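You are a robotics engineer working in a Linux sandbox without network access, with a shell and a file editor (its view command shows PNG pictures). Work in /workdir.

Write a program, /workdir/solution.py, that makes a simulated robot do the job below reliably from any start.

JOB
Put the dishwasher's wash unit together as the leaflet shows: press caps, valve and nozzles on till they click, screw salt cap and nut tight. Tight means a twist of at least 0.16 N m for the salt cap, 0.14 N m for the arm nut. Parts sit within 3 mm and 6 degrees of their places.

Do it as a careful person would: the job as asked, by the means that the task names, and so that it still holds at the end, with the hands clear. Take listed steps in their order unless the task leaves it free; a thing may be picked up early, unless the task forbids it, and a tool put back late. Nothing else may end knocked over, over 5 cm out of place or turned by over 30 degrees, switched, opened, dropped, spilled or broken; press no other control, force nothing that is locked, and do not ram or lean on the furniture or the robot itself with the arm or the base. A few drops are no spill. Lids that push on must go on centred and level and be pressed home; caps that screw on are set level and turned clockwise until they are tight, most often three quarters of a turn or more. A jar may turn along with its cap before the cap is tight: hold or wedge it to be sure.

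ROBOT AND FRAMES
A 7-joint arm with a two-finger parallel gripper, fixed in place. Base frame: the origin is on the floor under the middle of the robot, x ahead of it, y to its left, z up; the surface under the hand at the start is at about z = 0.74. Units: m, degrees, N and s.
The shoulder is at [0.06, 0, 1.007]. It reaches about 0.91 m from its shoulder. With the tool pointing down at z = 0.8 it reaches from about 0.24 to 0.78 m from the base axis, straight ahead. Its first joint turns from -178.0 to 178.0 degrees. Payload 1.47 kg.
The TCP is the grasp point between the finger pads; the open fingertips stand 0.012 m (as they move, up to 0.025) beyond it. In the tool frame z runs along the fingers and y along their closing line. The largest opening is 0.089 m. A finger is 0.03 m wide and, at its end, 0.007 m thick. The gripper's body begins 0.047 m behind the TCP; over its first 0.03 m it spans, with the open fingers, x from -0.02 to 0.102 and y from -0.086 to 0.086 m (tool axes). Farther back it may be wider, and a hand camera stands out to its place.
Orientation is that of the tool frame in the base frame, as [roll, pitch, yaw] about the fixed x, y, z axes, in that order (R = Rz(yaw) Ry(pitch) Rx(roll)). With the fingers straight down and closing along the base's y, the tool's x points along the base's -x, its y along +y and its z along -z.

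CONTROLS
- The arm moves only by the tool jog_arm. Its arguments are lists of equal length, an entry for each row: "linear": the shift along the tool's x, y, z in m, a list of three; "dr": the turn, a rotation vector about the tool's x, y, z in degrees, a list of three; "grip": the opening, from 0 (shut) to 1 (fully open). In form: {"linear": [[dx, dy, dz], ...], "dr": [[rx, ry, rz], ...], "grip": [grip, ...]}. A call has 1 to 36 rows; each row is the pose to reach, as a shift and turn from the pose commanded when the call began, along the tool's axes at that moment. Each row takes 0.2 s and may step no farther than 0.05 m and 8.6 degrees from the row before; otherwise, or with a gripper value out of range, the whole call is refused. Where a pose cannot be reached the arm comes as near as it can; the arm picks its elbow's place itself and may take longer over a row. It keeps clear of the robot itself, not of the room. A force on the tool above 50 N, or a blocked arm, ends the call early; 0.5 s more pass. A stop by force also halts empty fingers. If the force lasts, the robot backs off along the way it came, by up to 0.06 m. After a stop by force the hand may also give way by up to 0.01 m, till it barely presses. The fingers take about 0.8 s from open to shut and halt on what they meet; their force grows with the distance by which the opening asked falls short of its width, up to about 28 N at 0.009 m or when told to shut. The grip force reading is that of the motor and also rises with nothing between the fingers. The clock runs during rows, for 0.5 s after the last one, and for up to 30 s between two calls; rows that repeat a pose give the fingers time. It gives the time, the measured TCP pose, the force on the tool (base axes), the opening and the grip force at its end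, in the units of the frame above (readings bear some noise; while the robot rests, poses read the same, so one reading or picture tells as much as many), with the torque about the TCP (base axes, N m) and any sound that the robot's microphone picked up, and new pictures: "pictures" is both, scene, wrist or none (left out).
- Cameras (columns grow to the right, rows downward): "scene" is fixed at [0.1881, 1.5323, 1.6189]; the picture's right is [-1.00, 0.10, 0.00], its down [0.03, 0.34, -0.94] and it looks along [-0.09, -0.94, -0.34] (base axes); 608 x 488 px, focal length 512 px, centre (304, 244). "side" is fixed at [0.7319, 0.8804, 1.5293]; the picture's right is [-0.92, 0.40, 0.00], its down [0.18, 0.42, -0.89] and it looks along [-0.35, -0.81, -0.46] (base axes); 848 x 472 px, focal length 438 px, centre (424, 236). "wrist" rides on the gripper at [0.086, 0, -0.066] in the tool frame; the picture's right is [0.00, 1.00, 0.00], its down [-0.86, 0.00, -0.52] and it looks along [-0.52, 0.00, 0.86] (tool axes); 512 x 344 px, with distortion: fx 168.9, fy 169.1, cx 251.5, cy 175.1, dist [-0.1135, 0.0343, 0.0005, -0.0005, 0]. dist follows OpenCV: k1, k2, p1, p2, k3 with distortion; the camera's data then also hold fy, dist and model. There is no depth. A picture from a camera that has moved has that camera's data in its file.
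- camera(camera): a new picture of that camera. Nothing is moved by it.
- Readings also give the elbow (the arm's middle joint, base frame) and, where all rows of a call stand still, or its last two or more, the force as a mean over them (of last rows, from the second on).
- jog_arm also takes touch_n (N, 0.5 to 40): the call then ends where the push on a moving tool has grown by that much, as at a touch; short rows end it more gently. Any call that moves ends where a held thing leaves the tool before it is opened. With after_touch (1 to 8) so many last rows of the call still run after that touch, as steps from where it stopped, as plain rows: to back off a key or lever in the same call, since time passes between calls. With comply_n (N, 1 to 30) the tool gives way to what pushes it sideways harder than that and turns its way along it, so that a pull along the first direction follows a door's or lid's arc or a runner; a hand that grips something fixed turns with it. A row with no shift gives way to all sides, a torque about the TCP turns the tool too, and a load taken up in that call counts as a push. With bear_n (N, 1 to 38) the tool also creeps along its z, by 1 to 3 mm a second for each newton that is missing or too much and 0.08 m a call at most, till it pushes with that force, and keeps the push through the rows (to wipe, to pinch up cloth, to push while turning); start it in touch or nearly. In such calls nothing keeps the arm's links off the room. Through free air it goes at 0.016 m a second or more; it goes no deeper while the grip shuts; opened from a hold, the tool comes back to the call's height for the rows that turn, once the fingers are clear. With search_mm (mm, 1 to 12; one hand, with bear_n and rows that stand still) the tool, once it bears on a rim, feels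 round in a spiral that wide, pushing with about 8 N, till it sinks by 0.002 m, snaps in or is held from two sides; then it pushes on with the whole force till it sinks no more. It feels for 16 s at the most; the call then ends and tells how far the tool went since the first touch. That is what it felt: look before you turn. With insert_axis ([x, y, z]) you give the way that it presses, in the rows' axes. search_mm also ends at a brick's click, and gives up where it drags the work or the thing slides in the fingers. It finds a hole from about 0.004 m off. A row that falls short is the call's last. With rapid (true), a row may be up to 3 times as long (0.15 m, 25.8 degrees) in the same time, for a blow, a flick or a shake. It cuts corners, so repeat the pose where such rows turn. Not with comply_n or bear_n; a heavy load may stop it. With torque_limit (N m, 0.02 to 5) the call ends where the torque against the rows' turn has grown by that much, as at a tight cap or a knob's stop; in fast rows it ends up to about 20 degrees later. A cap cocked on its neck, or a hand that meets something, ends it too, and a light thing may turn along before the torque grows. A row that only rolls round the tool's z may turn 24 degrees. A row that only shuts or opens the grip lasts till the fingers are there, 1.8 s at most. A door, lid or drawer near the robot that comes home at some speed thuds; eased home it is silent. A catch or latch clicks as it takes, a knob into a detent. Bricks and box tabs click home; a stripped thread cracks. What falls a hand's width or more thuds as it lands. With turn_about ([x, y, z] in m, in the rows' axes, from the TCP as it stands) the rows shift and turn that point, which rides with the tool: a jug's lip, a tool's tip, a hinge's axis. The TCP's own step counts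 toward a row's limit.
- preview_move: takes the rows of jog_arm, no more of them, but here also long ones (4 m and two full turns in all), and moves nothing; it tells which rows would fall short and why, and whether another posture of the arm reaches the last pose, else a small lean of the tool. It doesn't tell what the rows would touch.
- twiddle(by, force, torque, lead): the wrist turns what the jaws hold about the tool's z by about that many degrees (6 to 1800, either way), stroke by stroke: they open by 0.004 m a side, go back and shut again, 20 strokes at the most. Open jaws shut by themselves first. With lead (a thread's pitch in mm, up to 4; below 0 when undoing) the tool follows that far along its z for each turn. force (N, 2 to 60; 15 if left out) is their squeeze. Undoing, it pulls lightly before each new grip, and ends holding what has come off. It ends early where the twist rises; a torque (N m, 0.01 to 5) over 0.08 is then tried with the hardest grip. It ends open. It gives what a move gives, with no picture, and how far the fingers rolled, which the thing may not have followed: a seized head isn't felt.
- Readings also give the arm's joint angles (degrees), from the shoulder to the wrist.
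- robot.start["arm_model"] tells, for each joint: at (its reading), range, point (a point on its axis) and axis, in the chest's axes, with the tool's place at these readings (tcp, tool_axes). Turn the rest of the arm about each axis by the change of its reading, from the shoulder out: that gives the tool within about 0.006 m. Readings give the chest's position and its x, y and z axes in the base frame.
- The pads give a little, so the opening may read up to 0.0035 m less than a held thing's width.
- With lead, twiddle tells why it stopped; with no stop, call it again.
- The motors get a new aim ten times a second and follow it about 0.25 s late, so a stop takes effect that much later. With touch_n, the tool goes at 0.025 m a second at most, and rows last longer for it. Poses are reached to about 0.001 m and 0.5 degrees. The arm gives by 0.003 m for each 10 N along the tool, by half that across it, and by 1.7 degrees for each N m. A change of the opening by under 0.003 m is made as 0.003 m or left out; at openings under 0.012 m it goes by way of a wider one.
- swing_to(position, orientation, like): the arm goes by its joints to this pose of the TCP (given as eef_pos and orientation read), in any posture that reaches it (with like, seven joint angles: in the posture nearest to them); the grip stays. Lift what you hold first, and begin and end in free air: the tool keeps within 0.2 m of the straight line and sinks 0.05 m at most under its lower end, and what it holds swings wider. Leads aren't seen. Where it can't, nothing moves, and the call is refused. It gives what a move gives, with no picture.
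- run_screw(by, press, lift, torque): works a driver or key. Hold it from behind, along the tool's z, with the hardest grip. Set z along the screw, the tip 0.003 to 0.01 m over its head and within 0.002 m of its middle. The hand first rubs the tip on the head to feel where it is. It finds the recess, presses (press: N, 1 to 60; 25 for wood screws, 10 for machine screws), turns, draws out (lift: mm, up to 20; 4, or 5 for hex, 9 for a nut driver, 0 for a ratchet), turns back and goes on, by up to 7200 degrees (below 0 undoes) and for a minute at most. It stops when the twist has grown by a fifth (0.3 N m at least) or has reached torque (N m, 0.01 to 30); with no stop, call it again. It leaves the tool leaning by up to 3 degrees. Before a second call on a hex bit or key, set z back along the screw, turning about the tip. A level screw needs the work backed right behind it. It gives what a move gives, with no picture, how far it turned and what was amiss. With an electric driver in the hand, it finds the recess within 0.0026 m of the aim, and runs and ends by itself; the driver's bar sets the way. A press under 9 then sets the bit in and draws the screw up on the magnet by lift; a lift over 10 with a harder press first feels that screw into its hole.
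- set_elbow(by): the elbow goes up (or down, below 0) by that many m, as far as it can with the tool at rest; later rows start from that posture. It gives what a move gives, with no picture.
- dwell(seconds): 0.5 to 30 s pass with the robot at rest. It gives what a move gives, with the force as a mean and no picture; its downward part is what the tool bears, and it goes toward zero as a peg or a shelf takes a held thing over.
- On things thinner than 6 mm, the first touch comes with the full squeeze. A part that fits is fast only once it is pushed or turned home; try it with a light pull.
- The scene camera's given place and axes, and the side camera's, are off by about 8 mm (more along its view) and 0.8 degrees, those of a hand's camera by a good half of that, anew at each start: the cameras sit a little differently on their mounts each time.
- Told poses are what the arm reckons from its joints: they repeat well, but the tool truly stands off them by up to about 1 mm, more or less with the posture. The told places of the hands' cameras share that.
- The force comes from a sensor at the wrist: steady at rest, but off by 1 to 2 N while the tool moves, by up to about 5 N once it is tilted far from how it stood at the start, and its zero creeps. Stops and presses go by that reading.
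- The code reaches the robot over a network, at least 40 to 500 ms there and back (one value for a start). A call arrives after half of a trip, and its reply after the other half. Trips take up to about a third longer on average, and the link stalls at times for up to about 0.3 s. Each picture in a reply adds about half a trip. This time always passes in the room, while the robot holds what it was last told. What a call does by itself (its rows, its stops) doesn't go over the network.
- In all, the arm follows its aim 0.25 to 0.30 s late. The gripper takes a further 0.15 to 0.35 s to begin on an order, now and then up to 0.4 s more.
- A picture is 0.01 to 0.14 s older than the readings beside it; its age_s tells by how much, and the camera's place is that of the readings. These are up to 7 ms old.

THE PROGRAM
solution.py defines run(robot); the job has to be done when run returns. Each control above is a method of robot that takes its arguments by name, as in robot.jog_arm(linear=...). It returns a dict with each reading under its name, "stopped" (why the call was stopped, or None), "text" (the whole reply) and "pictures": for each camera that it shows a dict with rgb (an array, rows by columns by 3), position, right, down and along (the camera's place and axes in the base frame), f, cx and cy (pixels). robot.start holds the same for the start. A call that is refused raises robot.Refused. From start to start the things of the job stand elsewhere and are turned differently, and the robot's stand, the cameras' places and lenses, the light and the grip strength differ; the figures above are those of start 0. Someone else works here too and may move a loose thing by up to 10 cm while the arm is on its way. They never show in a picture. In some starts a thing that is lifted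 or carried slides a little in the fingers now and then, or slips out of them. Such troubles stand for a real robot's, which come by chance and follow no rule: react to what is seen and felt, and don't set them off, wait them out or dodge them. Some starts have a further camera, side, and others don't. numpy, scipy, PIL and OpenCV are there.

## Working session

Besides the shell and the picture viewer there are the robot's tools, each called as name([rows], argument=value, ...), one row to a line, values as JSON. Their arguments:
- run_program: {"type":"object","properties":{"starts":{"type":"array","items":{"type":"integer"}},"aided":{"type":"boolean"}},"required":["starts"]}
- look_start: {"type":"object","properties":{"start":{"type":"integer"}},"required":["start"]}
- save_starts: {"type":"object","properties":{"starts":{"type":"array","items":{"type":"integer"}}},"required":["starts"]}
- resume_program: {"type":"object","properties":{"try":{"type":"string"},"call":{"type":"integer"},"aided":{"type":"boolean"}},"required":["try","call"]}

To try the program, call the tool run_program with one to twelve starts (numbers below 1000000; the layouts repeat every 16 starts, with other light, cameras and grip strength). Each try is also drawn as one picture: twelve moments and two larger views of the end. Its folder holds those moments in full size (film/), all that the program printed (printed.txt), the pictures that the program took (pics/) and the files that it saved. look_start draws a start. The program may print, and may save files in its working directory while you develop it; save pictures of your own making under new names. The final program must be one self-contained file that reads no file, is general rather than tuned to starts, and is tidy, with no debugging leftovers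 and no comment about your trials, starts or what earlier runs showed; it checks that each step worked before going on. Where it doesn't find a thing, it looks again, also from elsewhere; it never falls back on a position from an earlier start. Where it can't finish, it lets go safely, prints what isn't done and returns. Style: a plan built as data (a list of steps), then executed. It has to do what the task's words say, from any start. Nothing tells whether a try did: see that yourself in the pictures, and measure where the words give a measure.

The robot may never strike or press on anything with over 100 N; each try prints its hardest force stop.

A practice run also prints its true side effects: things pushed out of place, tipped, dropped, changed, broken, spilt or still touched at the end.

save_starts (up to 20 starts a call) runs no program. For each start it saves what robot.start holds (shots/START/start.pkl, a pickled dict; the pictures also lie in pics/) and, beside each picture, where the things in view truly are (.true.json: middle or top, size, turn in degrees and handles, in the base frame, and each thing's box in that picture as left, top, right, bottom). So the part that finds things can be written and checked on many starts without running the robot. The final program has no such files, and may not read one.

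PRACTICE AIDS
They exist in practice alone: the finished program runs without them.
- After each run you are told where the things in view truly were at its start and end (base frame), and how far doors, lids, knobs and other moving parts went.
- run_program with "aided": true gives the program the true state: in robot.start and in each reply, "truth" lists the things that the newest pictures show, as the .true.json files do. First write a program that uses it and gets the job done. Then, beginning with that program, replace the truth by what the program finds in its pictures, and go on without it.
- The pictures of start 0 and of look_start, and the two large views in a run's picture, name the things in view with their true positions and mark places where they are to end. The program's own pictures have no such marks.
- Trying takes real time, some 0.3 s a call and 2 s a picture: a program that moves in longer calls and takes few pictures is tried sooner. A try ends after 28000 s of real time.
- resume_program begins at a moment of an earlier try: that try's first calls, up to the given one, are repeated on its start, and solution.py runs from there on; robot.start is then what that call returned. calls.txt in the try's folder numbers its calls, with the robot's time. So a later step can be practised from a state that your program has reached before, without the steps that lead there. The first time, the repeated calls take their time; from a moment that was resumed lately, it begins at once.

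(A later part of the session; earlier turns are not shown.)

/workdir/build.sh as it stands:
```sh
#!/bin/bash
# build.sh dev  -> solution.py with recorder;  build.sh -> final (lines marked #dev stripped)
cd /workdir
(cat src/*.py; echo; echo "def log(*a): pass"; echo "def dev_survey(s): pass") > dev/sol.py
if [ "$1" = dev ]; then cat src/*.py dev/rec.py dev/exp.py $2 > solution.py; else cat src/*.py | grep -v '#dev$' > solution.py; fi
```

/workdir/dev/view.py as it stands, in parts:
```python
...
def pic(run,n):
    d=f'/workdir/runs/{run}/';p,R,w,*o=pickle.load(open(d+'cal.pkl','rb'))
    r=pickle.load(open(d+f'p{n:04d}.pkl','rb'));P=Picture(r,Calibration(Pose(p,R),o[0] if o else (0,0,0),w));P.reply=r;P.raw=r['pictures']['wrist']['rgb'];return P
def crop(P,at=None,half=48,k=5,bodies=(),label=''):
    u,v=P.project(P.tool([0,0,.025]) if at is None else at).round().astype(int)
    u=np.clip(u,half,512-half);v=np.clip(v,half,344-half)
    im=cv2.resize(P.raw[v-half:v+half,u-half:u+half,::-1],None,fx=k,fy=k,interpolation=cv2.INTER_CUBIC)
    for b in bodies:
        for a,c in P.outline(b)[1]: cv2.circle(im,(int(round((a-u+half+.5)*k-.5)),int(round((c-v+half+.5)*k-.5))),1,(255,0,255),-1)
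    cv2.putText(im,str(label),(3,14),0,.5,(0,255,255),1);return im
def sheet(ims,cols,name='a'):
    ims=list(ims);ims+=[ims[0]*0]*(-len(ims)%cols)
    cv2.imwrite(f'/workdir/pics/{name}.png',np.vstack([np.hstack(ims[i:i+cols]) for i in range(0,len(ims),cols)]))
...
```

```bash
cd /workdir && cat dev/exp3.py | head -80; sed -n 570,592p runs/015_start79/log.txt | cut -c1-220; for s in 15 31 47 63; do echo == $s; grep -v '^  #' runs/014_start$s/log.txt | tail -32 | cut -c1-170 | tail -14; done
```

```text
class _Done(BaseException): pass
def _pry_trials(f):
    import random, os
    b, arm = f.bench, f.arm
    part = next(p for p in b.parts if b.rim_under(p)); log('cwd', os.getcwd())
    arm.retreat()
    def take(across, hold):
        for _ in range(2): f.look_at(part, azimuth(part.top))
        tray, inward = b.rim_under(part)
        opts = [standing(part.body.pose.p, heading(inward) + s) for s in ((90, -90) if across else (0, 180))]
        g = grasp_of(part.kind, 0, 0, 0, hold)
        pose = min(opts, key=lambda p: abs(wrist_turn(p @ g.tool)))
        f.reach_over(part, pose @ g.tool, g.width + PLAY); f.close_on(part, pose, g)
        return arm.aim, inward, np.cross(UP, inward)
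    def go(rows, tag):
        stop = arm.follow(line(arm.aim, rows[0], 0.002, 3) + rows[1:] + rows[-1:] * 2)
        log('   P', tag, 'F', arm.force, 'T', np.array(arm.reply['wrist_torque']), 'w', round(arm.opening * 1e3, 1), stop or '')
    def free(pose):
        go([pose.moved(0.012 * UP)], 'lift'); f.picture()
        return arm.force[2] > -1.0 and f.holds()
    def back(start):
        arm.follow(line(arm.aim, start.moved(0.012 * UP), 0.003, 3)) if twist_between(arm.aim, start)[1].any() else 0
        arm.touch(start, 0.002); f.let_go(); f.rise()
        part.put(standing(at_height(part.body.pose.p, 0.744), 0))
    def A():
        start, inward, along = take(True, 16.5)
        heel = start([0, 0, fingertip(0.016)]) + 0.015 * inward
        go([start.moved(8 * give(heel))], 'press')
        for a in (8, 16, 24, 28):
            go([start.turned(along, k, heel).moved(8 * give(heel)) for k in (a - 4, a - 2, a)], f'tip {a}'); f.picture()
        return free(start.turned(along, 28, heel)) or back(start)
    def B():
        start, inward, along = take(True, 8.5)
        up = start.moved(0.005 * UP); go([up], 'hang')
        for a in (6, -6, 10, -10):
            go([up.turned(UP, a, up.p)], f'twist {a}'); f.picture()
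        if abs(arm.twist) > 0:
            go([up.turned(UP, 8 * np.sin(k * np.pi / 2), up.p) for k in range(33)], 'wiggle'); f.picture()
        return free(start) or back(start)
    def C():
        start, inward, along = take(True, 14)
        c = at_height(start.p, 0.748); lift = 0.004 * UP
        for a in (8, 16, 24, 0, 24, 0):
            go([start.turned(along, a, c).moved(lift)], f'rock {a}'); f.picture()
        return free(start) or back(start)
    def D():
        start, inward, along = take(False, 8.5)
        c = at_height(start.p, 0.748); lift = 0.004 * UP
        for a in (8, 16, 0, -16, 0):
            go([start.turned(inward, a, c).moved(lift)], f'rock along {a}'); f.picture()
        return free(start) or back(start)
    order = [[A, C, D, B], [C, A, B, D], [D, B, A, C], [B, D, C, A]][int(np.argmin([abs(_first[0] - x) for x in _known]))]
    for fn in order:
        log('=====', 'pry', fn.__name__)
        try:
            if fn(): log('   FREE'); break
        except Trouble as t:
            log('   TROUBLE', t); f.held = f.load = None; arm.set_opening(0.026); f.rise(); arm.retreat()
    raise _Done
_known = [0.4513, 0.4414, 0.4577, 0.4619]
_perform = Fitter.perform
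def _capped(s, step):
    if s.arm.reply['time'] > 1750: log('   CAPPED'); raise _Done
    _perform(s, step)
    if step.action == 'survey' and any(s.bench.rim_under(p) for p in s.bench.parts): _pry_trials(s)
Fitter.perform = _capped
_run0 = _run
def _run(robot):
    global _first; _first = robot.start['eef_pos']
    try: _run0(robot)
    except _Done: pass
   base [ 0.16 -0.23  0.16] -0.04 1.0 267
   arm [ 0.45 -0.03 -0.01] yaw 0.3 lean 0.4 0.82 208
   check [0.53 0.1  0.  ] 0.0 0.86
===== press the blue nozzle (77, 0)
  #371 t760 jog_arm 25  p[440.5, 118.5, 805.4] F[-0.1, 0.5, 0.2] Tz0.00 w24.8/0 j3,7 11,-17
  #372 picture
   nadir [-0.28  0.28  0.18] 1.0 1.0
  #373 t762 jog_arm 6  p[511.9, 169.4, 824.3] F[-0.2, 0.2, 0.2] Tz0.00 w24.8/0 j3,7 12,-12
  #374 t765 jog_arm 8 {'touch_n': 6} p[511.4, 169.2, 793.7] F[0.1, 0.4, 0.4] Tz0.00 w24.8/0 j3,7 11,-11
  #375 picture
   hover [-1.59 -1.39 -0.49] 0.94
  #376 t767 jog_arm 6 {'touch_n': 4} p[511.5, 169.6, 774.0] F[-0.1, 0.5, 0.4] Tz0.00 w24.8/0 j3,7 11,-10
  #377 t768 jog_arm 1  p[511.4, 169.6, 773.8] F[-0.2, 0.4, 0.2] Tz0.01 w15.6/28 j3,7 11,-10
   in hand [-0.47  0.22 29.8 ] roll 15 tilt 0
  #378 picture
  #379 t771 jog_arm 7  p[510.6, 169.6, 779.2] F[-0.3, 0.3, -2.0] Tz-0.03 w15.6/28 j3,7 11,-11
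   trial lift [-0.19 -0.18 -2.24]
  #380 t773 jog_arm 5  p[511.3, 169.6, 773.9] F[-0.1, 0.3, -0.7] Tz-0.02 w15.6/28 j3,7 11,-10
  #381 t774 jog_arm 1  p[511.3, 169.6, 773.9] F[0.0, 0.2, 0.1] Tz0.00 w24.8/0 j3,7 11,-10
   TROUBLE a blue nozzle is stuck fast on its tray's rim 
   GIVEN UP
  #382 t775 jog_arm 1  p[511.3, 169.6, 773.8] F[-0.1, 0.3, 0.2] Tz0.00 w24.8/0 j3,7 11,-10
  #383 t777 jog_arm 5  p[511.0, 169.9, 819.1] F[-0.1, 0.6, 0.1] Tz-0.01 w24.8/0 j3,7 12,-11
== 15
   TROUBLE the part slipped out of the fingers
===== pry B
   nadir [2.02 0.91 0.56] 1.0 1.0
   nadir [-0.02  0.04  0.47] 1.0 1.0
   hover [-1.44 -1.6  -0.3 ] 0.96
   in hand [-0.23  0.19 34.8 ] roll 24 tilt 0
   P hang F [ 0.3  -0.12 -2.7 ] T [0.1  0.11 0.02] w 16.1 
   P twist 6 F [ 0.03 -0.35 -2.29] T [ 0.    0.07 -0.08] w 16.1 
   P twist -6 F [ 0.48  0.06 -2.32] T [0.02 0.04 0.1 ] w 16.1 
   P twist 10 F [-0.08 -0.22 -2.34] T [ 0.03  0.08 -0.1 ] w 16.1 
   P twist -10 F [ 0.27  0.42 -2.27] T [0.03 0.04 0.11] w 16.1 
   P wiggle F [ 0.2   0.14 -2.21] T [-0.02  0.04 -0.04] w 16.1 
   P lift F [ 0.1  -0.09 -3.13] T [ 0.14  0.23 -0.01] w 16.1 
real 966 cpu 62 calls 145
== 31
   record blue nozzle [549.32  57.47 744.  ] 0.92 lean 0 {'blue nozzle': np.float64(0.92)}
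   record blue nozzle [531.44  13.54 744.  ] 0.9 lean 0 {'blue nozzle': np.float64(0.9)}
   record orange nozzle [570.35 -25.1  744.  ] 0.93 lean 0 {'orange nozzle': np.float64(0.93)}
   record orange nozzle [617.98  60.5  744.  ] 0.92 lean 0 {'orange nozzle': np.float64(0.92)}
   nadir [-0.05 -0.28  0.31] 0.96 0.96
   hover [-1.37  0.94 -0.22] 0.88
   in hand [-0.38 -0.08 33.7 ] roll -66 tilt 0
   P rock along 8 F [ 0.09  0.49 -2.19] T [-0.17  0.27  0.01] w 16.3 
   P rock along 16 F [ 0.25  0.46 -2.11] T [-0.26  0.31 -0.02] w 16.7 
   P rock along 0 F [-0.09 -0.26 -1.85] T [ 0.03 -0.04 -0.04] w 16.0 
   P rock along -16 F [-1.04 -0.91  2.98] T [ 0.04 -0.04 -0.03] w 15.6 
   P rock along 0 F [-1.62 -0.55 10.57] T [ 0.03  0.04 -0.01] w 0.0 
   TROUBLE the part slipped out of the fingers
real 1004 cpu 79 calls 152
== 47
   P lift F [ 0.24  0.22 -1.14] T [-0.22  0.01  0.07] w 19.2 
===== pry C
   nadir [0.53 0.63 0.39] 1.0 1.0
   nadir [-0.08 -0.15  0.47] 0.98 0.98
   hover [-1.23 -1.38  0.32] 0.94
   in hand [ 0.17 -0.16 28.4 ] roll 24 tilt 0
   P rock 8 F [-0.23  0.32 -0.12] T [-0.36 -0.12  0.  ] w 16.5 
   P rock 16 F [-0.36  0.7   0.58] T [-0.49 -0.25 -0.02] w 17.5 
   P rock 24 F [-0.44  1.26  0.98] T [-0.56 -0.23  0.06] w 19.2 
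   P rock 0 F [-0.01 -1.23  0.3 ] T [0.13 0.18 0.  ] w 15.7 
   P rock 24 F [0.13 0.04 1.17] T [-0.39 -0.15  0.05] w 18.4 
   P rock 0 F [ 1.36 -1.87  4.04] T [0.09 0.16 0.02] w 15.7 
   P lift F [-0.24 -0.3  -2.75] T [ 0.14  0.2  -0.03] w 15.7 
real 1051 cpu 88 calls 160
== 63
   P rock 0 F [ 1.67 -0.45  1.48] T [0.14 0.08 0.01] w 15.5 
   P lift F [-0.25 -0.39 -3.45] T [0.12 0.18 0.01] w 15.5 
===== pry A
   nadir [-0.15 -0.14  0.41] 0.94 0.94
   nadir [-0.04  0.06  0.35] 0.96 0.96
   hover [-1.59 -1.54 -0.34] 0.75
   in hand [-0.04 -0.27 26.4 ] roll 24 tilt 0
   P press F [-1.26 -0.03  8.38] T [0.02 0.07 0.02] w 15.5 
   P tip 8 F [-1.67  2.02  4.75] T [-0.49 -0.4   0.17] w 15.9 
   P tip 16 F [-3.14  1.02  5.99] T [-0.62 -0.45  0.  ] w 17.8 
   P tip 24 F [-3.15  1.33  6.16] T [-0.53 -0.47  0.03] w 18.9 
   P tip 28 F [-1.54  3.16  5.55] T [-0.63 -0.41  0.2 ] w 19.2 
   P lift F [-0.21  0.39 -1.64] T [-0.23 -0.16 -0.03] w 18.9 
real 1175 cpu 79 calls 154
```

```bash
cd /workdir/dev && python3 - <<'E'
from view import *
ims=[]
P=pic('015_start79',372); ims.append(crop(P,np.array([.5115,.1695,.755]),half=24,k=10,label='nadir'))
for n in (375,378):
    P=pic('015_start79',n); ims.append(crop(P,np.array([.5115,.1695,.755]),half=24,k=10,label=n))
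import glob
for f in sorted(glob.glob('/workdir/runs/014_start15/p0*.pkl'))[-22:][::3][:3]:
    n=int(f[-8:-4]);P=pic('014_start15',n); ims.append(crop(P,np.array([.5115,.1695,.755]),half=24,k=10,label=n))
sheet(ims,3)
E
grep -v '^  #' ../runs/014_start15/log.txt | grep -A60 'pry' | cut -c1-120 | head -60
```

```text
===== pry A
   nadir [-0.19  0.4   0.22] 1.0 1.0
   nadir [ 0.22 -0.14  0.27] 1.0 1.0
   hover [-1.44 -1.17 -0.31] 0.96
   in hand [ 0.22  0.19 26.6 ] roll 24 tilt 0
   P press F [-1.38 -0.31  8.41] T [-0.01  0.1   0.  ] w 16.1 
   P tip 8 F [-2.63  0.12  5.69] T [-0.51 -0.33  0.01] w 17.0 
   P tip 16 F [-2.94  1.05  6.13] T [-0.45 -0.35 -0.01] w 18.9 
   P tip 24 F [-2.49  1.72  6.06] T [-0.35 -0.31 -0.05] w 19.5 
   P tip 28 F [-1.8  1.8  6.4] T [-0.35 -0.21  0.09] w 20.1 
   P lift F [ 0.52 -0.85 -1.7 ] T [-0.14 -0.08 -0.01] w 19.5 
===== pry C
   nadir [-0.41  0.38  0.55] 1.0 1.0
   nadir [ 0.1  -0.06  0.46] 0.98 0.98
   hover [-1.28 -1.4   0.02] 0.94
   in hand [-0.49  0.55 28.8 ] roll 24 tilt 0
   P rock 8 F [ 0.36 -0.15 -0.46] T [-0.34 -0.32 -0.01] w 16.7 
   P rock 16 F [-0.6  -0.02 -0.31] T [-0.32 -0.27  0.02] w 18.3 
   P rock 24 F [-0.35  0.12 -0.45] T [-0.27 -0.24  0.02] w 19.2 
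   P rock 0 F [ 0.79 -0.26  2.63] T [ 0.09  0.12 -0.01] w 16.1 
   P rock 24 F [-2.87  0.29  8.12] T [-0.25 -0.15 -0.02] w 17.7 
   P rock 0 F [ 1.36 -0.28  2.49] T [ 0.11  0.09 -0.02] w 16.1 
   P lift F [-0.3  -0.02 -2.8 ] T [0.11 0.16 0.03] w 16.1 
===== pry D
   nadir [-0.49  0.16  0.41] 1.0 1.0
   nadir [-0.08  0.05  0.41] 1.0 1.0
   hover [-0.89  1.4  -0.05] 0.91
   in hand [ 0.32  0.12 33.6 ] roll -66 tilt 0
   P rock along 8 F [-0.07  0.37 -2.19] T [-0.13  0.31 -0.02] w 16.4 
   P rock along 16 F [ 0.13  0.2  -1.98] T [-0.13  0.2  -0.01] w 16.7 
   P rock along 0 F [-0.01  0.41 -0.34] T [ 0.07 -0.03 -0.01] w 16.1 
   P rock along -16 F [-0.96 -1.01  2.75] T [-0.08  0.08 -0.01] w 15.5 
   P rock along 0 F [-1.72 -0.2  10.14] T [-0.01  0.07  0.  ] w 0.0 
   TROUBLE the part slipped out of the fingers
===== pry B
   nadir [2.02 0.91 0.56] 1.0 1.0
   nadir [-0.02  0.04  0.47] 1.0 1.0
   hover [-1.44 -1.6  -0.3 ] 0.96
   in hand [-0.23  0.19 34.8 ] roll 24 tilt 0
   P hang F [ 0.3  -0.12 -2.7 ] T [0.1  0.11 0.02] w 16.1 
   P twist 6 F [ 0.03 -0.35 -2.29] T [ 0.    0.07 -0.08] w 16.1 
   P twist -6 F [ 0.48  0.06 -2.32] T [0.02 0.04 0.1 ] w 16.1 
   P twist 10 F [-0.08 -0.22 -2.34] T [ 0.03  0.08 -0.1 ] w 16.1 
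   P twist -10 F [ 0.27  0.42 -2.27] T [0.03 0.04 0.11] w 16.1 
   P wiggle F [ 0.2   0.14 -2.21] T [-0.02  0.04 -0.04] w 16.1 
   P lift F [ 0.1  -0.09 -3.13] T [ 0.14  0.23 -0.01] w 16.1 
real 966 cpu 62 calls 145
```

View /workdir/pics/a.png

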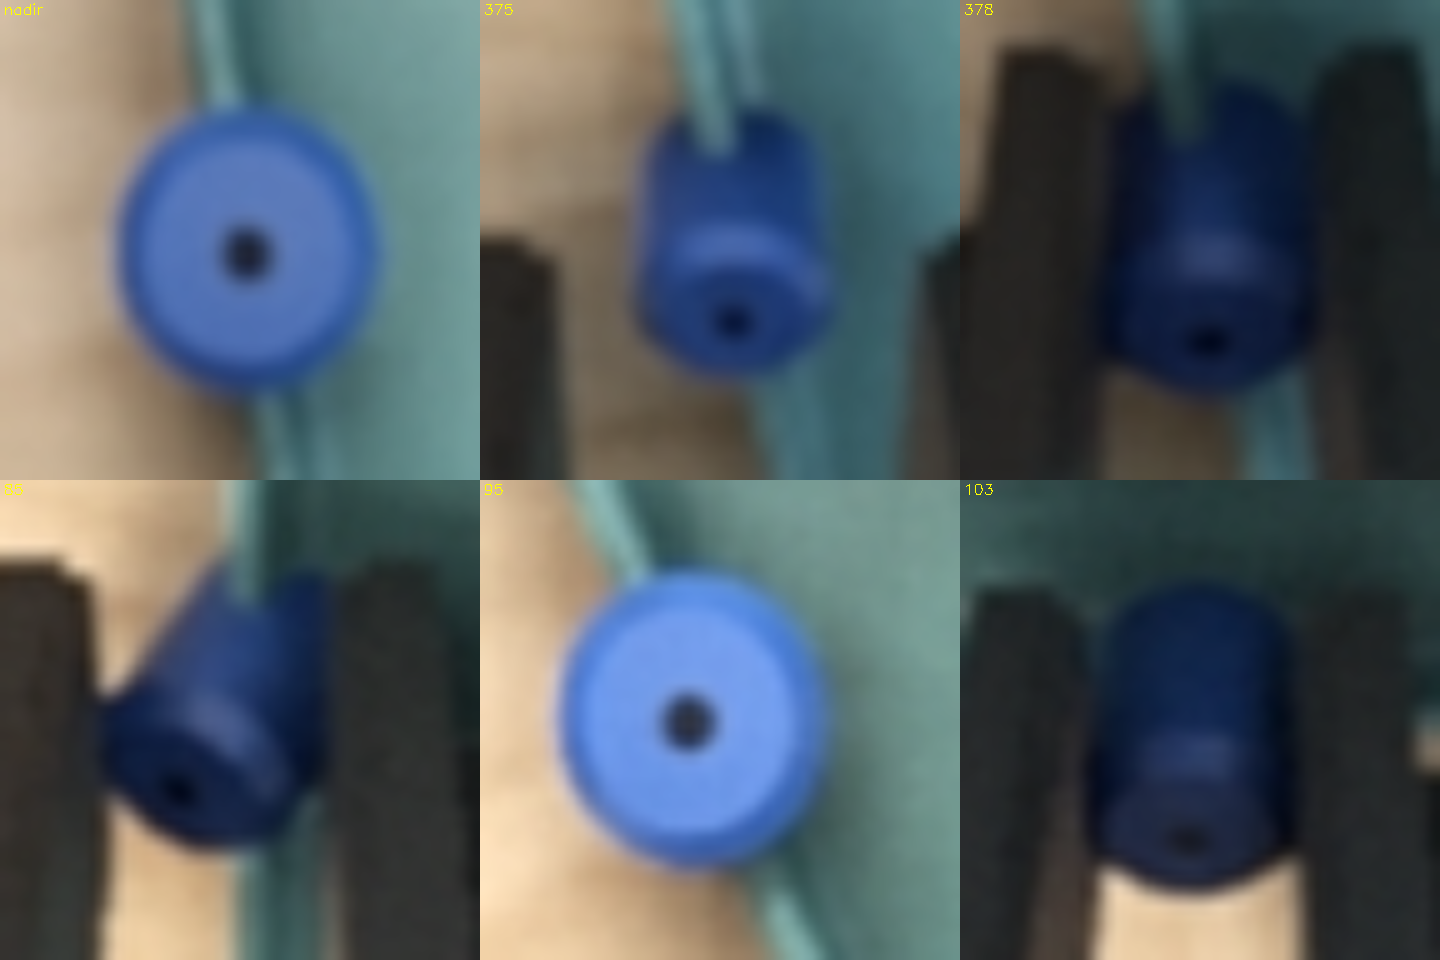

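```bash
cd /workdir && cat dev/exp.py | head -40; ./build.sh dev && timeout 550 python3 dev/mock.py 2 9 12 2>&1 | tail -15; grep -v '#dev$' -h src/*.py | awk 'length>120' | wc -l
```

```text
def dev_survey(s):
    bench = s.bench
    c = s.calibration; _pk.dump((c.mount.p, c.mount.R, c.white, c.offset), open('cal.pkl', 'wb')); log('offset', np.array(c.offset) * 1e3)
    log('base', bench.base.pose.p * 1e3, bench.base.pose.yaw, 'leaflet', bench.leaflet and bench.leaflet.pose.p * 1e3, 'missing', [p.name for p in bench.parts if not p.body])
    f = lambda x: x and (x.pose.p, x.pose.R)
    _pk.dump(dict(base=f(bench.base), leaflet=f(bench.leaflet), trays=[f(t) for t in bench.trays], parts=[f(p.body) for p in bench.parts]), open('bench.pkl', 'wb'))

def _note(s, step, tag, look=False):
    if look: s.track_base(s.picture())
    seat = s.bench.seat(step); R = seat.R[:, :2] * np.sign(step.at[0])
    log('   X', tag, 'e', (s.load_pose.p - seat.p) @ R * 1e3, 'd', round(step.entry - s.height, 1), 'F', s.arm.force @ R, round(s.arm.force[2], 1))
Fitter.note = _note
layout 2   salt strainer gap 8.8 tilt 0 x 5;   salt cap gap 16.6 tilt 15 x -6;   sump sieve gap 33.7 tilt 10 x 0;The wash unit is put together.
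  sim 860 calls 368 cpu 13
layout 9   salt strainer gap 20.5 tilt 10 x -4;   drain rotor gap 17.9 tilt 10 x -4;   salt cap gap 20.5 tilt 10 x -4;   float cap gap 17.8 tilt 10 x -4;   sump sieve gap 34.1 tilt 32 x 0;   sump sieve gap 20.4 tilt 5 x -2;   blue nozzle gap 1.3 tilt 5 x -11;   UNREACH press the blue nozzle 0.0068356670199285485 0.0
   UNREACH press the blue nozzle 0.0068356670199285485 0.0
   UNREACH press the blue nozzle 0.006527106280446726 0.0
   UNREACH press the blue nozzle 0.006221787764557285 0.0
   orange nozzle gap 5.8 tilt 15 x -6;The wash unit is put together.
  sim 852 calls 379 cpu 16
layout 12   salt cap gap 33.4 tilt 20 x -8;The wash unit is put together.
  sim 811 calls 349 cpu 11
0
```

run_program(starts=[64,65,66,67,68,69,72,73,75,76,77,78])

```text
start 64: the program ran to its end; ended at 1314 s after 633 calls; force stops 0; side effects: none; picture: runs/017_start64/film.png
truly, at the start (base frame, m): wash unit base middle [0.498, -0.148, 0.8], turned 92.0 degrees; fine filter middle [0.329, 0.218, 0.76], turned -82.0 degrees; coarse filter middle [0.341, 0.134, 0.767], turned -82.0 degrees; sump sieve middle [0.531, 0.22, 0.755], turned -82.0 degrees; drain rotor middle [0.423, 0.236, 0.756], turned -82.0 degrees; float middle [0.435, 0.078, 0.754], turned -82.0 degrees; salt strainer middle [0.662, -0.522, 0.753], turned 114.0 degrees; feed tower middle [0.511, -0.464, 0.765], turned 85.0 degrees; bearing ring middle [0.47, -0.535, 0.749], turned -90.0 degrees; bare spray arm middle [0.445, -0.385, 0.755], turned 0.0 degrees; drain cover middle [0.434, 0.156, 0.759], turned -82.0 degrees; check valve middle [0.361, 0.066, 0.757], turned -82.0 degrees; float cap middle [0.518, 0.097, 0.751], turned -82.0 degrees; salt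 cap middle [0.545, -0.54, 0.759], turned -90.0 degrees; arm nut middle [0.41, -0.54, 0.753], turned -90.0 degrees; nozzle middle [0.399, -0.476, 0.753], turned 31.0 degrees
truly, at the end (base frame, m): wash unit base middle [0.498, -0.148, 0.8], turned 92.0 degrees; fine filter middle [0.56, -0.233, 0.796], turned -147.0 degrees; coarse filter middle [0.56, -0.233, 0.806], turned -133.0 degrees; sump sieve middle [0.557, -0.074, 0.791], turned -88.0 degrees; drain rotor middle [0.459, -0.244, 0.792], turned -146.0 degrees; float middle [0.447, -0.12, 0.79], turned 9.0 degrees; salt strainer middle [0.452, -0.054, 0.793], turned 148.0 degrees; feed tower middle [0.507, -0.148, 0.801], turned 115.0 degrees; bare spray arm middle [0.508, -0.148, 0.843], turned -87.0 degrees; drain cover middle [0.459, -0.243, 0.796], turned -136.0 degrees; check valve middle [0.449, -0.182, 0.793], turned 165.0 degrees; float cap middle [0.447, -0.12, 0.814], turned -112.0 degrees; salt cap middle [0.452, -0.054, 0.797], turned -71.0 degrees; arm nut middle [0.508, -0.148, 0.858], turned 107.0 degrees; nozzle middle [0.513, -0.256, 0.857], turned 175.0 degrees; nozzle middle [0.506, -0.104, 0.857], turned -115.0 degrees
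The wash unit is put together.

start 65: the program ran to its end; ended at 1134 s after 589 calls; force stops 0; side effects: none; picture: runs/017_start65/film.png
truly, at the start (base frame, m): wash unit base middle [0.366, 0.468, 0.8], turned -128.0 degrees; fine filter middle [-0.018, 0.661, 0.76], turned -39.0 degrees; coarse filter middle [0.048, 0.607, 0.767], turned -39.0 degrees; sump sieve middle [0.128, 0.8, 0.755], turned -39.0 degrees; drain rotor middle [0.038, 0.737, 0.756], turned -39.0 degrees; float middle [0.155, 0.63, 0.754], turned -39.0 degrees; salt strainer middle [0.749, 0.317, 0.753], turned 162.0 degrees; feed tower middle [0.556, 0.413, 0.761], turned 27.0 degrees; bearing ring middle [0.64, 0.166, 0.749], turned -45.0 degrees; bare spray arm middle [0.516, 0.255, 0.755], turned 45.0 degrees; drain cover middle [0.1, 0.687, 0.759], turned -39.0 degrees; check valve middle [0.109, 0.57, 0.757], turned -39.0 degrees; float cap middle [0.202, 0.701, 0.751], turned -39.0 degrees; salt cap middle [0.685, 0.24, 0.759], turned 66.0 degrees; arm nut middle [0.601, 0.12, 0.753], turned -45.0 degrees; nozzle middle [0.585, 0.17, 0.753], turned -152.0 degrees
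truly, at the end (base frame, m): wash unit base middle [0.366, 0.468, 0.8], turned -128.0 degrees; fine filter middle [0.373, 0.574, 0.796], turned -74.0 degrees; coarse filter middle [0.373, 0.575, 0.806], turned -69.0 degrees; sump sieve middle [0.273, 0.45, 0.791], turned -128.0 degrees; drain rotor middle [0.457, 0.516, 0.792], turned -79.0 degrees; float middle [0.388, 0.414, 0.79], turned -129.0 degrees; salt strainer middle [0.341, 0.367, 0.793], turned -169.0 degrees; feed tower middle [0.358, 0.475, 0.801], turned 45.0 degrees; bearing ring middle [0.358, 0.475, 0.827], turned -10.0 degrees; bare spray arm middle [0.358, 0.475, 0.843], turned 51.0 degrees; drain cover middle [0.457, 0.516, 0.796], turned -73.0 degrees; check valve middle [0.425, 0.463, 0.793], turned -73.0 degrees; float cap middle [0.387, 0.414, 0.814], turned 38.0 degrees; salt cap middle [0.34, 0.367, 0.797], turned 77.0 degrees; arm nut middle [0.358, 0.474, 0.858], turned 161.0 degrees; nozzle middle [0.426, 0.559, 0.857], turned 39.0 degrees
The wash unit is put together.

start 66: the program ran to its end; ended at 1282 s after 600 calls; force stops 0; side effects: none; picture: runs/017_start66/film.png
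truly, at the start (base frame, m): wash unit base middle [0.446, 0.346, 0.8], turned -121.0 degrees; fine filter middle [0.123, 0.557, 0.76], turned -32.0 degrees; coarse filter middle [0.195, 0.512, 0.767], turned -32.0 degrees; sump sieve middle [0.251, 0.713, 0.755], turned -32.0 degrees; drain rotor middle [0.17, 0.64, 0.756], turned -32.0 degrees; float middle [0.298, 0.547, 0.754], turned -32.0 degrees; salt strainer middle [0.738, 0.229, 0.757], turned -86.0 degrees; feed tower middle [0.693, 0.191, 0.765], turned -45.0 degrees; bearing ring middle [0.728, 0.144, 0.749], turned -131.0 degrees; bare spray arm middle [0.622, 0.219, 0.755], turned 45.0 degrees; drain cover middle [0.237, 0.597, 0.759], turned -32.0 degrees; check valve middle [0.259, 0.482, 0.757], turned -32.0 degrees; float cap middle [0.336, 0.623, 0.751], turned -32.0 degrees; salt cap middle [0.803, 0.18, 0.759], turned -45.0 degrees; arm nut middle [0.707, 0.085, 0.753], turned -45.0 degrees; nozzle middle [0.612, 0.124, 0.753], turned -45.0 degrees
truly, at the end (base frame, m): wash unit base middle [0.446, 0.346, 0.8], turned -121.0 degrees; fine filter middle [0.44, 0.452, 0.796], turned -108.0 degrees; coarse filter middle [0.44, 0.453, 0.806], turned -58.0 degrees; sump sieve middle [0.356, 0.317, 0.791], turned 58.0 degrees; drain rotor middle [0.531, 0.405, 0.792], turned -72.0 degrees; float middle [0.473, 0.294, 0.79], turned -109.0 degrees; feed tower middle [0.438, 0.352, 0.801], turned -20.0 degrees; bearing ring middle [0.438, 0.352, 0.827], turned -101.0 degrees; bare spray arm middle [0.438, 0.351, 0.843], turned 59.0 degrees; drain cover middle [0.531, 0.405, 0.796], turned -66.0 degrees; check valve middle [0.505, 0.348, 0.793], turned -62.0 degrees; float cap middle [0.473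, 0.295, 0.814], turned -63.0 degrees; salt cap middle [0.432, 0.243, 0.797], turned -58.0 degrees; arm nut middle [0.437, 0.352, 0.858], turned 145.0 degrees; nozzle middle [0.494, 0.444, 0.857], turned -161.0 degrees; nozzle middle [0.415, 0.314, 0.857], turned 1.0 degrees
The wash unit is put together.

start 67: the program ran to its end; ended at 1249 s after 636 calls; force stops 0; side effects: none; picture: runs/017_start67/film.png
truly, at the start (base frame, m): wash unit base middle [0.395, 0.393, 0.8], turned 116.0 degrees; fine filter middle [0.078, 0.622, 0.76], turned -45.0 degrees; coarse filter middle [0.138, 0.562, 0.767], turned -45.0 degrees; sump sieve middle [0.237, 0.746, 0.755], turned -45.0 degrees; drain rotor middle [0.141, 0.693, 0.756], turned -45.0 degrees; float middle [0.246, 0.574, 0.754], turned -45.0 degrees; salt strainer middle [0.786, 0.352, 0.753], turned 111.0 degrees; feed tower middle [0.658, 0.226, 0.765], turned -45.0 degrees; bearing ring middle [0.711, 0.166, 0.749], turned -45.0 degrees; bare spray arm middle [0.587, 0.255, 0.755], turned 45.0 degrees; drain cover middle [0.198, 0.636, 0.759], turned -45.0 degrees; check valve middle [0.194, 0.52, 0.757], turned -45.0 degrees; float cap middle [0.3, 0.64, 0.751], turned -45.0 degrees; salt cap middle [0.767, 0.216, 0.759], turned -45.0 degrees; arm nut middle [0.672, 0.12, 0.753], turned -45.0 degrees; nozzle middle [0.626, 0.191, 0.753], turned 123.0 degrees
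truly, at the end (base frame, m): wash unit base middle [0.396, 0.392, 0.8], turned 116.0 degrees; fine filter middle [0.488, 0.34, 0.796], turned -98.0 degrees; coarse filter middle [0.488, 0.339, 0.806], turned -89.0 degrees; sump sieve middle [0.419, 0.485, 0.791], turned -63.0 degrees; drain rotor middle [0.4, 0.29, 0.792], turned -103.0 degrees; float middle [0.338, 0.396, 0.79], turned 14.0 degrees; salt strainer middle [0.315, 0.46, 0.793], turned -109.0 degrees; feed tower middle [0.405, 0.397, 0.801], turned -17.0 degrees; bare spray arm middle [0.405, 0.397, 0.843], turned 116.0 degrees; drain cover middle [0.4, 0.29, 0.796], turned -113.0 degrees; check valve middle [0.365, 0.342, 0.793], turned 168.0 degrees; float cap middle [0.338, 0.397, 0.814], turned -59.0 degrees; salt cap middle [0.315, 0.46, 0.797], turned -21.0 degrees; arm nut middle [0.405, 0.397, 0.858], turned 151.0 degrees; nozzle middle [0.453, 0.3, 0.857], turned -143.0 degrees; nozzle middle [0.425, 0.357, 0.857], turned 58.0 degrees
The wash unit is put together.

start 68: the program ran to its end; ended at 1374 s after 608 calls; force stops 0; side effects: none; picture: runs/017_start68/film.png
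truly, at the start (base frame, m): wash unit base middle [0.43, 0.289, 0.8], turned -123.0 degrees; fine filter middle [0.094, 0.478, 0.76], turned -28.0 degrees; coarse filter middle [0.17, 0.438, 0.767], turned -28.0 degrees; sump sieve middle [0.21, 0.643, 0.755], turned -28.0 degrees; drain rotor middle [0.134, 0.564, 0.756], turned -28.0 degrees; float middle [0.269, 0.481, 0.754], turned -28.0 degrees; salt strainer middle [0.782, 0.215, 0.753], turned 61.0 degrees; feed tower middle [0.724, 0.119, 0.765], turned 41.0 degrees; bearing ring middle [0.612, -0.029, 0.749], turned -144.0 degrees; bare spray arm middle [0.587, 0.113, 0.755], turned 45.0 degrees; drain cover middle [0.205, 0.527, 0.759], turned -28.0 degrees; check valve middle [0.236, 0.414, 0.757], turned -28.0 degrees; float cap middle [0.302, 0.56, 0.751], turned -28.0 degrees; salt cap middle [0.767, 0.074, 0.759], turned -45.0 degrees; arm nut middle [0.672, -0.021, 0.753], turned -45.0 degrees; nozzle middle [0.578, 0.01, 0.753], turned 56.0 degrees
truly, at the end (base frame, m): wash unit base middle [0.429, 0.289, 0.8], turned -123.0 degrees; fine filter middle [0.426, 0.396, 0.796], turned -66.0 degrees; coarse filter middle [0.427, 0.395, 0.806], turned -57.0 degrees; sump sieve middle [0.338, 0.263, 0.791], turned 57.0 degrees; drain rotor middle [0.515, 0.345, 0.792], turned -73.0 degrees; float middle [0.454, 0.237, 0.79], turned -102.0 degrees; salt strainer middle [0.412, 0.186, 0.793], turned 72.0 degrees; feed tower middle [0.421, 0.295, 0.801], turned 72.0 degrees; bare spray arm middle [0.421, 0.295, 0.843], turned 56.0 degrees; drain cover middle [0.516, 0.345, 0.796], turned -65.0 degrees; check valve middle [0.488, 0.289, 0.793], turned -61.0 degrees; float cap middle [0.454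, 0.237, 0.814], turned -63.0 degrees; salt cap middle [0.411, 0.186, 0.797], turned -46.0 degrees; arm nut middle [0.421, 0.295, 0.858], turned 151.0 degrees; nozzle middle [0.48, 0.385, 0.857], turned -55.0 degrees; nozzle middle [0.396, 0.259, 0.857], turned -2.0 degrees
The wash unit is put together.

start 69: the program ran to its end; ended at 1112 s after 585 calls; force stops 0; side effects: none; picture: runs/017_start69/film.png
truly, at the start (base frame, m): wash unit base middle [0.419, 0.288, 0.8], turned 139.0 degrees; fine filter middle [0.081, 0.487, 0.76], turned -41.0 degrees; coarse filter middle [0.145, 0.431, 0.767], turned -41.0 degrees; sump sieve middle [0.231, 0.621, 0.755], turned -41.0 degrees; drain rotor middle [0.14, 0.562, 0.756], turned -41.0 degrees; float middle [0.252, 0.45, 0.754], turned -41.0 degrees; salt strainer middle [0.789, 0.22, 0.753], turned -31.0 degrees; feed tower middle [0.648, 0.259, 0.761], turned 27.0 degrees; bearing ring middle [0.54, 0.154, 0.745], turned 41.0 degrees; bare spray arm middle [0.587, 0.113, 0.755], turned 45.0 degrees; drain cover middle [0.2, 0.509, 0.759], turned -41.0 degrees; check valve middle [0.205, 0.392, 0.757], turned -41.0 degrees; salt cap middle [0.712, 0.12, 0.759], turned -155.0 degrees; arm nut middle [0.655, -0.017, 0.753], turned 160.0 degrees; nozzle middle [0.641, 0.035, 0.753], turned -23.0 degrees; nozzle middle [0.576, 0.018, 0.753], turned -45.0 degrees
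truly, at the end (base frame, m): wash unit base middle [0.42, 0.288, 0.8], turned 139.0 degrees; fine filter middle [0.525, 0.275, 0.796], turned -95.0 degrees; coarse filter middle [0.525, 0.276, 0.806], turned -89.0 degrees; sump sieve middle [0.406, 0.382, 0.791], turned -41.0 degrees; drain rotor middle [0.463, 0.194, 0.792], turned -97.0 degrees; float middle [0.365, 0.27, 0.79], turned 39.0 degrees; salt strainer middle [0.32, 0.319, 0.793], turned 3.0 degrees; feed tower middle [0.426, 0.295, 0.801], turned 43.0 degrees; bare spray arm middle [0.426, 0.295, 0.843], turned -41.0 degrees; drain cover middle [0.463, 0.195, 0.796], turned -90.0 degrees; check valve middle [0.411, 0.229, 0.793], turned -152.0 degrees; float cap middle [0.364, 0.27, 0.814], turned -64.0 degrees; salt cap middle [0.32, 0.319, 0.797], turned -135.0 degrees; arm nut middle [0.426, 0.295, 0.858], turned 1.0 degrees; nozzle middle [0.508, 0.225, 0.857], turned 120.0 degrees; nozzle middle [0.484, 0.245, 0.857], turned 59.0 degrees
The wash unit is put together.

start 72: the program ran to its end; ended at 1346 s after 655 calls; force stops 0; side effects: none; picture: runs/017_start72/film.png
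truly, at the start (base frame, m): wash unit base middle [0.398, 0.301, 0.8], turned 44.0 degrees; fine filter middle [0.129, 0.502, 0.76], turned -41.0 degrees; coarse filter middle [0.194, 0.447, 0.767], turned -41.0 degrees; sump sieve middle [0.278, 0.638, 0.755], turned -41.0 degrees; drain rotor middle [0.187, 0.577, 0.756], turned -41.0 degrees; float middle [0.301, 0.467, 0.754], turned -41.0 degrees; salt strainer middle [0.753, 0.166, 0.757], turned -45.0 degrees; feed tower middle [0.82, 0.206, 0.761], turned -115.0 degrees; bearing ring middle [0.705, 0.089, 0.749], turned 0.0 degrees; bare spray arm middle [0.622, 0.149, 0.755], turned 45.0 degrees; drain cover middle [0.248, 0.525, 0.759], turned -41.0 degrees; check valve middle [0.254, 0.409, 0.757], turned -41.0 degrees; float cap middle [0.35, 0.537, 0.751], turned -41.0 degrees; salt cap middle [0.803, 0.11, 0.759], turned -45.0 degrees; arm nut middle [0.707, 0.014, 0.753], turned -45.0 degrees; nozzle middle [0.644, 0.069, 0.753], turned 8.0 degrees
truly, at the end (base frame, m): wash unit base middle [0.398, 0.301, 0.8], turned 44.0 degrees; fine filter middle [0.375, 0.197, 0.796], turned -136.0 degrees; coarse filter middle [0.376, 0.198, 0.806], turned -82.0 degrees; sump sieve middle [0.492, 0.306, 0.791], turned -136.0 degrees; drain rotor middle [0.3, 0.267, 0.792], turned -70.0 degrees; float middle [0.385, 0.358, 0.79], turned -56.0 degrees; salt strainer middle [0.438, 0.399, 0.793], turned -11.0 degrees; feed tower middle [0.405, 0.294, 0.801], turned -93.0 degrees; bearing ring middle [0.404, 0.294, 0.827], turned 34.0 degrees; bare spray arm middle [0.404, 0.294, 0.843], turned 43.0 degrees; drain cover middle [0.301, 0.267, 0.796], turned -18.0 degrees; check valve middle [0.34, 0.315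, 0.793], turned 4.0 degrees; float cap middle [0.385, 0.358, 0.814], turned -56.0 degrees; salt cap middle [0.439, 0.398, 0.797], turned -26.0 degrees; arm nut middle [0.405, 0.294, 0.858], turned 149.0 degrees; nozzle middle [0.325, 0.22, 0.857], turned 41.0 degrees
The wash unit is put together.

start 73: the program ran to its end; ended at 1359 s after 622 calls; force stops 0; side effects: none; picture: runs/017_start73/film.png
truly, at the start (base frame, m): wash unit base middle [0.467, 0.497, 0.8], turned 47.0 degrees; fine filter middle [0.025, 0.662, 0.76], turned -36.0 degrees; coarse filter middle [0.095, 0.612, 0.767], turned -36.0 degrees; sump sieve middle [0.162, 0.81, 0.755], turned -36.0 degrees; drain rotor middle [0.077, 0.742, 0.756], turned -36.0 degrees; float middle [0.199, 0.642, 0.754], turned -36.0 degrees; salt strainer middle [0.697, 0.303, 0.757], turned 20.0 degrees; feed tower middle [0.58, 0.405, 0.761], turned 56.0 degrees; bearing ring middle [0.675, 0.202, 0.749], turned -45.0 degrees; bare spray arm middle [0.551, 0.29, 0.755], turned 45.0 degrees; drain cover middle [0.142, 0.695, 0.759], turned -36.0 degrees; check valve middle [0.157, 0.58, 0.757], turned -36.0 degrees; float cap middle [0.242, 0.716, 0.751], turned -36.0 degrees; salt cap middle [0.629, 0.262, 0.759], turned -102.0 degrees; arm nut middle [0.636, 0.156, 0.753], turned -45.0 degrees; nozzle middle [0.612, 0.188, 0.753], turned 46.0 degrees
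truly, at the end (base frame, m): wash unit base middle [0.467, 0.497, 0.8], turned 47.0 degrees; fine filter middle [0.451, 0.392, 0.796], turned -128.0 degrees; coarse filter middle [0.451, 0.393, 0.806], turned -77.0 degrees; sump sieve middle [0.56, 0.507, 0.791], turned -133.0 degrees; drain rotor middle [0.372, 0.458, 0.792], turned -69.0 degrees; float middle [0.451, 0.554, 0.79], turned -20.0 degrees; feed tower middle [0.474, 0.49, 0.801], turned 68.0 degrees; bare spray arm middle [0.474, 0.49, 0.843], turned 47.0 degrees; drain cover middle [0.372, 0.457, 0.796], turned -37.0 degrees; check valve middle [0.408, 0.508, 0.793], turned 0.0 degrees; salt cap middle [0.502, 0.596, 0.797], turned 161.0 degrees; arm nut middle [0.474, 0.49, 0.858], turned 176.0 degrees; nozzle middle [0.401, 0.411, 0.857], turned 69.0 degrees; nozzle middle [0.444, 0.458, 0.857], turned 77.0 degrees; nozzle middle [0.422, 0.434, 0.857], turned -28.0 degrees
truly, parts that move: brown carton left bottom flap turns from 90 (shut) to 0 (open) degrees: 0 at the start, 0 to 0 on the way, 0 at the end
The wash unit is put together.

start 75: the program ran to its end; ended at 1171 s after 591 calls; force stops 0; side effects: none; picture: runs/017_start75/film.png
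truly, at the start (base frame, m): wash unit base middle [0.422, 0.444, 0.8], turned 38.0 degrees; fine filter middle [0.102, 0.611, 0.76], turned -47.0 degrees; coarse filter middle [0.161, 0.549, 0.767], turned -47.0 degrees; sump sieve middle [0.266, 0.729, 0.755], turned -47.0 degrees; drain rotor middle [0.168, 0.679, 0.756], turned -47.0 degrees; float middle [0.269, 0.557, 0.754], turned -47.0 degrees; salt strainer middle [0.78, 0.347, 0.753], turned -132.0 degrees; feed tower middle [0.677, 0.26, 0.765], turned -141.0 degrees; bearing ring middle [0.711, 0.166, 0.749], turned -45.0 degrees; bare spray arm middle [0.587, 0.255, 0.755], turned 45.0 degrees; drain cover middle [0.223, 0.621, 0.759], turned -47.0 degrees; float cap middle [0.326, 0.621, 0.751], turned -47.0 degrees; salt cap middle [0.767, 0.216, 0.759], turned -45.0 degrees; arm nut middle [0.672, 0.12, 0.753], turned -45.0 degrees; nozzle middle [0.598, 0.12, 0.753], turned 112.0 degrees; nozzle middle [0.546, 0.309, 0.749], turned -83.0 degrees
truly, at the end (base frame, m): wash unit base middle [0.422, 0.444, 0.8], turned 38.0 degrees; fine filter middle [0.389, 0.342, 0.796], turned -147.0 degrees; coarse filter middle [0.388, 0.342, 0.806], turned -81.0 degrees; sump sieve middle [0.516, 0.438, 0.791], turned -142.0 degrees; drain rotor middle [0.322, 0.419, 0.792], turned -55.0 degrees; float middle [0.414, 0.501, 0.79], turned -62.0 degrees; salt strainer middle [0.472, 0.536, 0.793], turned -105.0 degrees; feed tower middle [0.427, 0.436, 0.801], turned -114.0 degrees; bare spray arm middle [0.428, 0.436, 0.843], turned 38.0 degrees; drain cover middle [0.322, 0.419, 0.796], turned -34.0 degrees; check valve middle [0.366, 0.463, 0.793], turned -18.0 degrees; float cap middle [0.415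, 0.502, 0.814], turned -59.0 degrees; salt cap middle [0.472, 0.536, 0.797], turned -13.0 degrees; arm nut middle [0.428, 0.436, 0.858], turned 155.0 degrees; nozzle middle [0.343, 0.369, 0.857], turned 138.0 degrees; nozzle middle [0.462, 0.463, 0.857], turned 151.0 degrees
The wash unit is put together.

start 76: the program ran to its end; ended at 1218 s after 575 calls; force stops 0; side effects: none; picture: runs/017_start76/film.png
truly, at the start (base frame, m): wash unit base middle [0.453, 0.303, 0.8], turned -116.0 degrees; fine filter middle [0.059, 0.48, 0.76], turned -37.0 degrees; coarse filter middle [0.126, 0.429, 0.767], turned -37.0 degrees; sump sieve middle [0.2, 0.624, 0.755], turned -37.0 degrees; drain rotor middle [0.113, 0.559, 0.756], turned -37.0 degrees; float middle [0.232, 0.455, 0.754], turned -37.0 degrees; salt strainer middle [0.707, 0.161, 0.757], turned -159.0 degrees; feed tower middle [0.743, 0.073, 0.765], turned -160.0 degrees; bearing ring middle [0.702, 0.025, 0.749], turned -46.0 degrees; bare spray arm middle [0.58, 0.116, 0.755], turned 44.0 degrees; drain cover middle [0.176, 0.51, 0.759], turned -37.0 degrees; check valve middle [0.188, 0.394, 0.757], turned -37.0 degrees; float cap middle [0.277, 0.527, 0.751], turned -37.0 degrees; salt cap middle [0.838, 0.165, 0.755], turned 167.0 degrees; arm nut middle [0.628, 0.082, 0.753], turned 116.0 degrees; nozzle middle [0.613, 0.038, 0.753], turned -46.0 degrees
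truly, at the end (base frame, m): wash unit base middle [0.453, 0.303, 0.8], turned -116.0 degrees; fine filter middle [0.436, 0.408, 0.796], turned -82.0 degrees; coarse filter middle [0.437, 0.409, 0.806], turned -71.0 degrees; sump sieve middle [0.367, 0.265, 0.791], turned 64.0 degrees; drain rotor middle [0.532, 0.369, 0.792], turned -85.0 degrees; float middle [0.485, 0.254, 0.79], turned -106.0 degrees; salt strainer middle [0.449, 0.198, 0.793], turned -145.0 degrees; feed tower middle [0.444, 0.308, 0.801], turned -128.0 degrees; bearing ring middle [0.444, 0.308, 0.827], turned -8.0 degrees; bare spray arm middle [0.444, 0.307, 0.843], turned 64.0 degrees; drain cover middle [0.532, 0.369, 0.796], turned -77.0 degrees; check valve middle [0.512, 0.31, 0.793], turned -75.0 degrees; float cap middle [0.485, 0.254, 0.814], turned -74.0 degrees; salt cap middle [0.449, 0.198, 0.797], turned 164.0 degrees; arm nut middle [0.444, 0.307, 0.858], turned -60.0 degrees; nozzle middle [0.492, 0.404, 0.857], turned -154.0 degrees
The wash unit is put together.

start 77: the program ran to its end; ended at 1390 s after 619 calls; force stops 0; side effects: none; picture: runs/017_start77/film.png
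truly, at the start (base frame, m): wash unit base middle [0.463, 0.426, 0.8], turned -50.0 degrees; fine filter middle [0.081, 0.608, 0.76], turned -39.0 degrees; coarse filter middle [0.147, 0.554, 0.767], turned -39.0 degrees; sump sieve middle [0.227, 0.747, 0.755], turned -39.0 degrees; drain rotor middle [0.137, 0.685, 0.756], turned -39.0 degrees; float middle [0.253, 0.577, 0.754], turned -39.0 degrees; salt strainer middle [0.637, 0.332, 0.753], turned 113.0 degrees; feed tower middle [0.754, 0.236, 0.765], turned -71.0 degrees; bearing ring middle [0.746, 0.131, 0.749], turned -45.0 degrees; bare spray arm middle [0.622, 0.219, 0.755], turned 45.0 degrees; drain cover middle [0.199, 0.634, 0.759], turned -39.0 degrees; check valve middle [0.207, 0.518, 0.757], turned -39.0 degrees; float cap middle [0.301, 0.648, 0.751], turned -39.0 degrees; salt cap middle [0.824, 0.327, 0.755], turned -78.0 degrees; arm nut middle [0.707, 0.085, 0.753], turned -45.0 degrees; nozzle middle [0.658, 0.142, 0.753], turned -45.0 degrees
truly, at the end (base frame, m): wash unit base middle [0.463, 0.426, 0.8], turned -50.0 degrees; fine filter middle [0.36, 0.456, 0.796], turned -70.0 degrees; coarse filter middle [0.36, 0.456, 0.806], turned -64.0 degrees; sump sieve middle [0.46, 0.331, 0.791], turned 130.0 degrees; drain rotor middle [0.435, 0.525, 0.792], turned -69.0 degrees; float middle [0.52, 0.435, 0.79], turned -68.0 degrees; salt strainer middle [0.556, 0.379, 0.793], turned 121.0 degrees; feed tower middle [0.455, 0.42, 0.801], turned -44.0 degrees; bearing ring middle [0.455, 0.42, 0.827], turned -11.0 degrees; bare spray arm middle [0.455, 0.42, 0.843], turned 130.0 degrees; drain cover middle [0.435, 0.525, 0.796], turned -63.0 degrees; check valve middle [0.481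, 0.483, 0.793], turned -64.0 degrees; float cap middle [0.52, 0.435, 0.814], turned -65.0 degrees; salt cap middle [0.556, 0.379, 0.797], turned -99.0 degrees; arm nut middle [0.455, 0.42, 0.858], turned 155.0 degrees; nozzle middle [0.386, 0.503, 0.857], turned -104.0 degrees
The wash unit is put together.

start 78: the program ran to its end; ended at 1482 s after 789 calls; force stops 0; side effects: none; picture: runs/017_start78/film.png
truly, at the start (base frame, m): wash unit base middle [0.378, 0.313, 0.8], turned -44.0 degrees; fine filter middle [0.082, 0.539, 0.76], turned -26.0 degrees; coarse filter middle [0.158, 0.503, 0.767], turned -26.0 degrees; sump sieve middle [0.191, 0.709, 0.755], turned -26.0 degrees; drain rotor middle [0.119, 0.627, 0.756], turned -26.0 degrees; float middle [0.257, 0.55, 0.754], turned -26.0 degrees; salt strainer middle [0.704, 0.22, 0.757], turned 45.0 degrees; feed tower middle [0.672, 0.139, 0.765], turned 28.0 degrees; bearing ring middle [0.711, 0.096, 0.749], turned -45.0 degrees; bare spray arm middle [0.587, 0.184, 0.755], turned 45.0 degrees; drain cover middle [0.191, 0.592, 0.759], turned -26.0 degrees; check valve middle [0.226, 0.481, 0.757], turned -26.0 degrees; float cap middle [0.286, 0.63, 0.751], turned -26.0 degrees; salt cap middle [0.835, 0.24, 0.755], turned -122.0 degrees; arm nut middle [0.672, 0.05, 0.753], turned -45.0 degrees; nozzle middle [0.564, 0.245, 0.749], turned -148.0 degrees
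truly, at the end (base frame, m): wash unit base middle [0.378, 0.313, 0.8], turned -44.0 degrees; fine filter middle [0.273, 0.331, 0.796], turned -41.0 degrees; coarse filter middle [0.273, 0.331, 0.806], turned -47.0 degrees; sump sieve middle [0.307, 0.74, 0.759], turned -93.0 degrees; drain rotor middle [0.339, 0.409, 0.792], turned -54.0 degrees; float middle [0.433, 0.329, 0.79], turned -64.0 degrees; salt strainer middle [0.476, 0.277, 0.793], turned 60.0 degrees; feed tower middle [0.371, 0.306, 0.801], turned 51.0 degrees; bare spray arm middle [0.37, 0.306, 0.843], turned -44.0 degrees; drain cover middle [0.339, 0.409, 0.796], turned -48.0 degrees; check valve middle [0.389, 0.372, 0.793], turned -49.0 degrees; float cap middle [0.434, 0.329, 0.814], turned -55.0 degrees; salt cap middle [0.476, 0.277, 0.797], turned -112.0 degrees; arm nut middle [0.371, 0.306, 0.858], turned 152.0 degrees; nozzle middle [0.449, 0.231, 0.857], turned 33.0 degrees; nozzle middle [0.315, 0.358, 0.857], turned -102.0 degrees
Could not lay the sump sieve: the sump sieve is not where it seemed to be.
Not done: lay the sump sieve.
```

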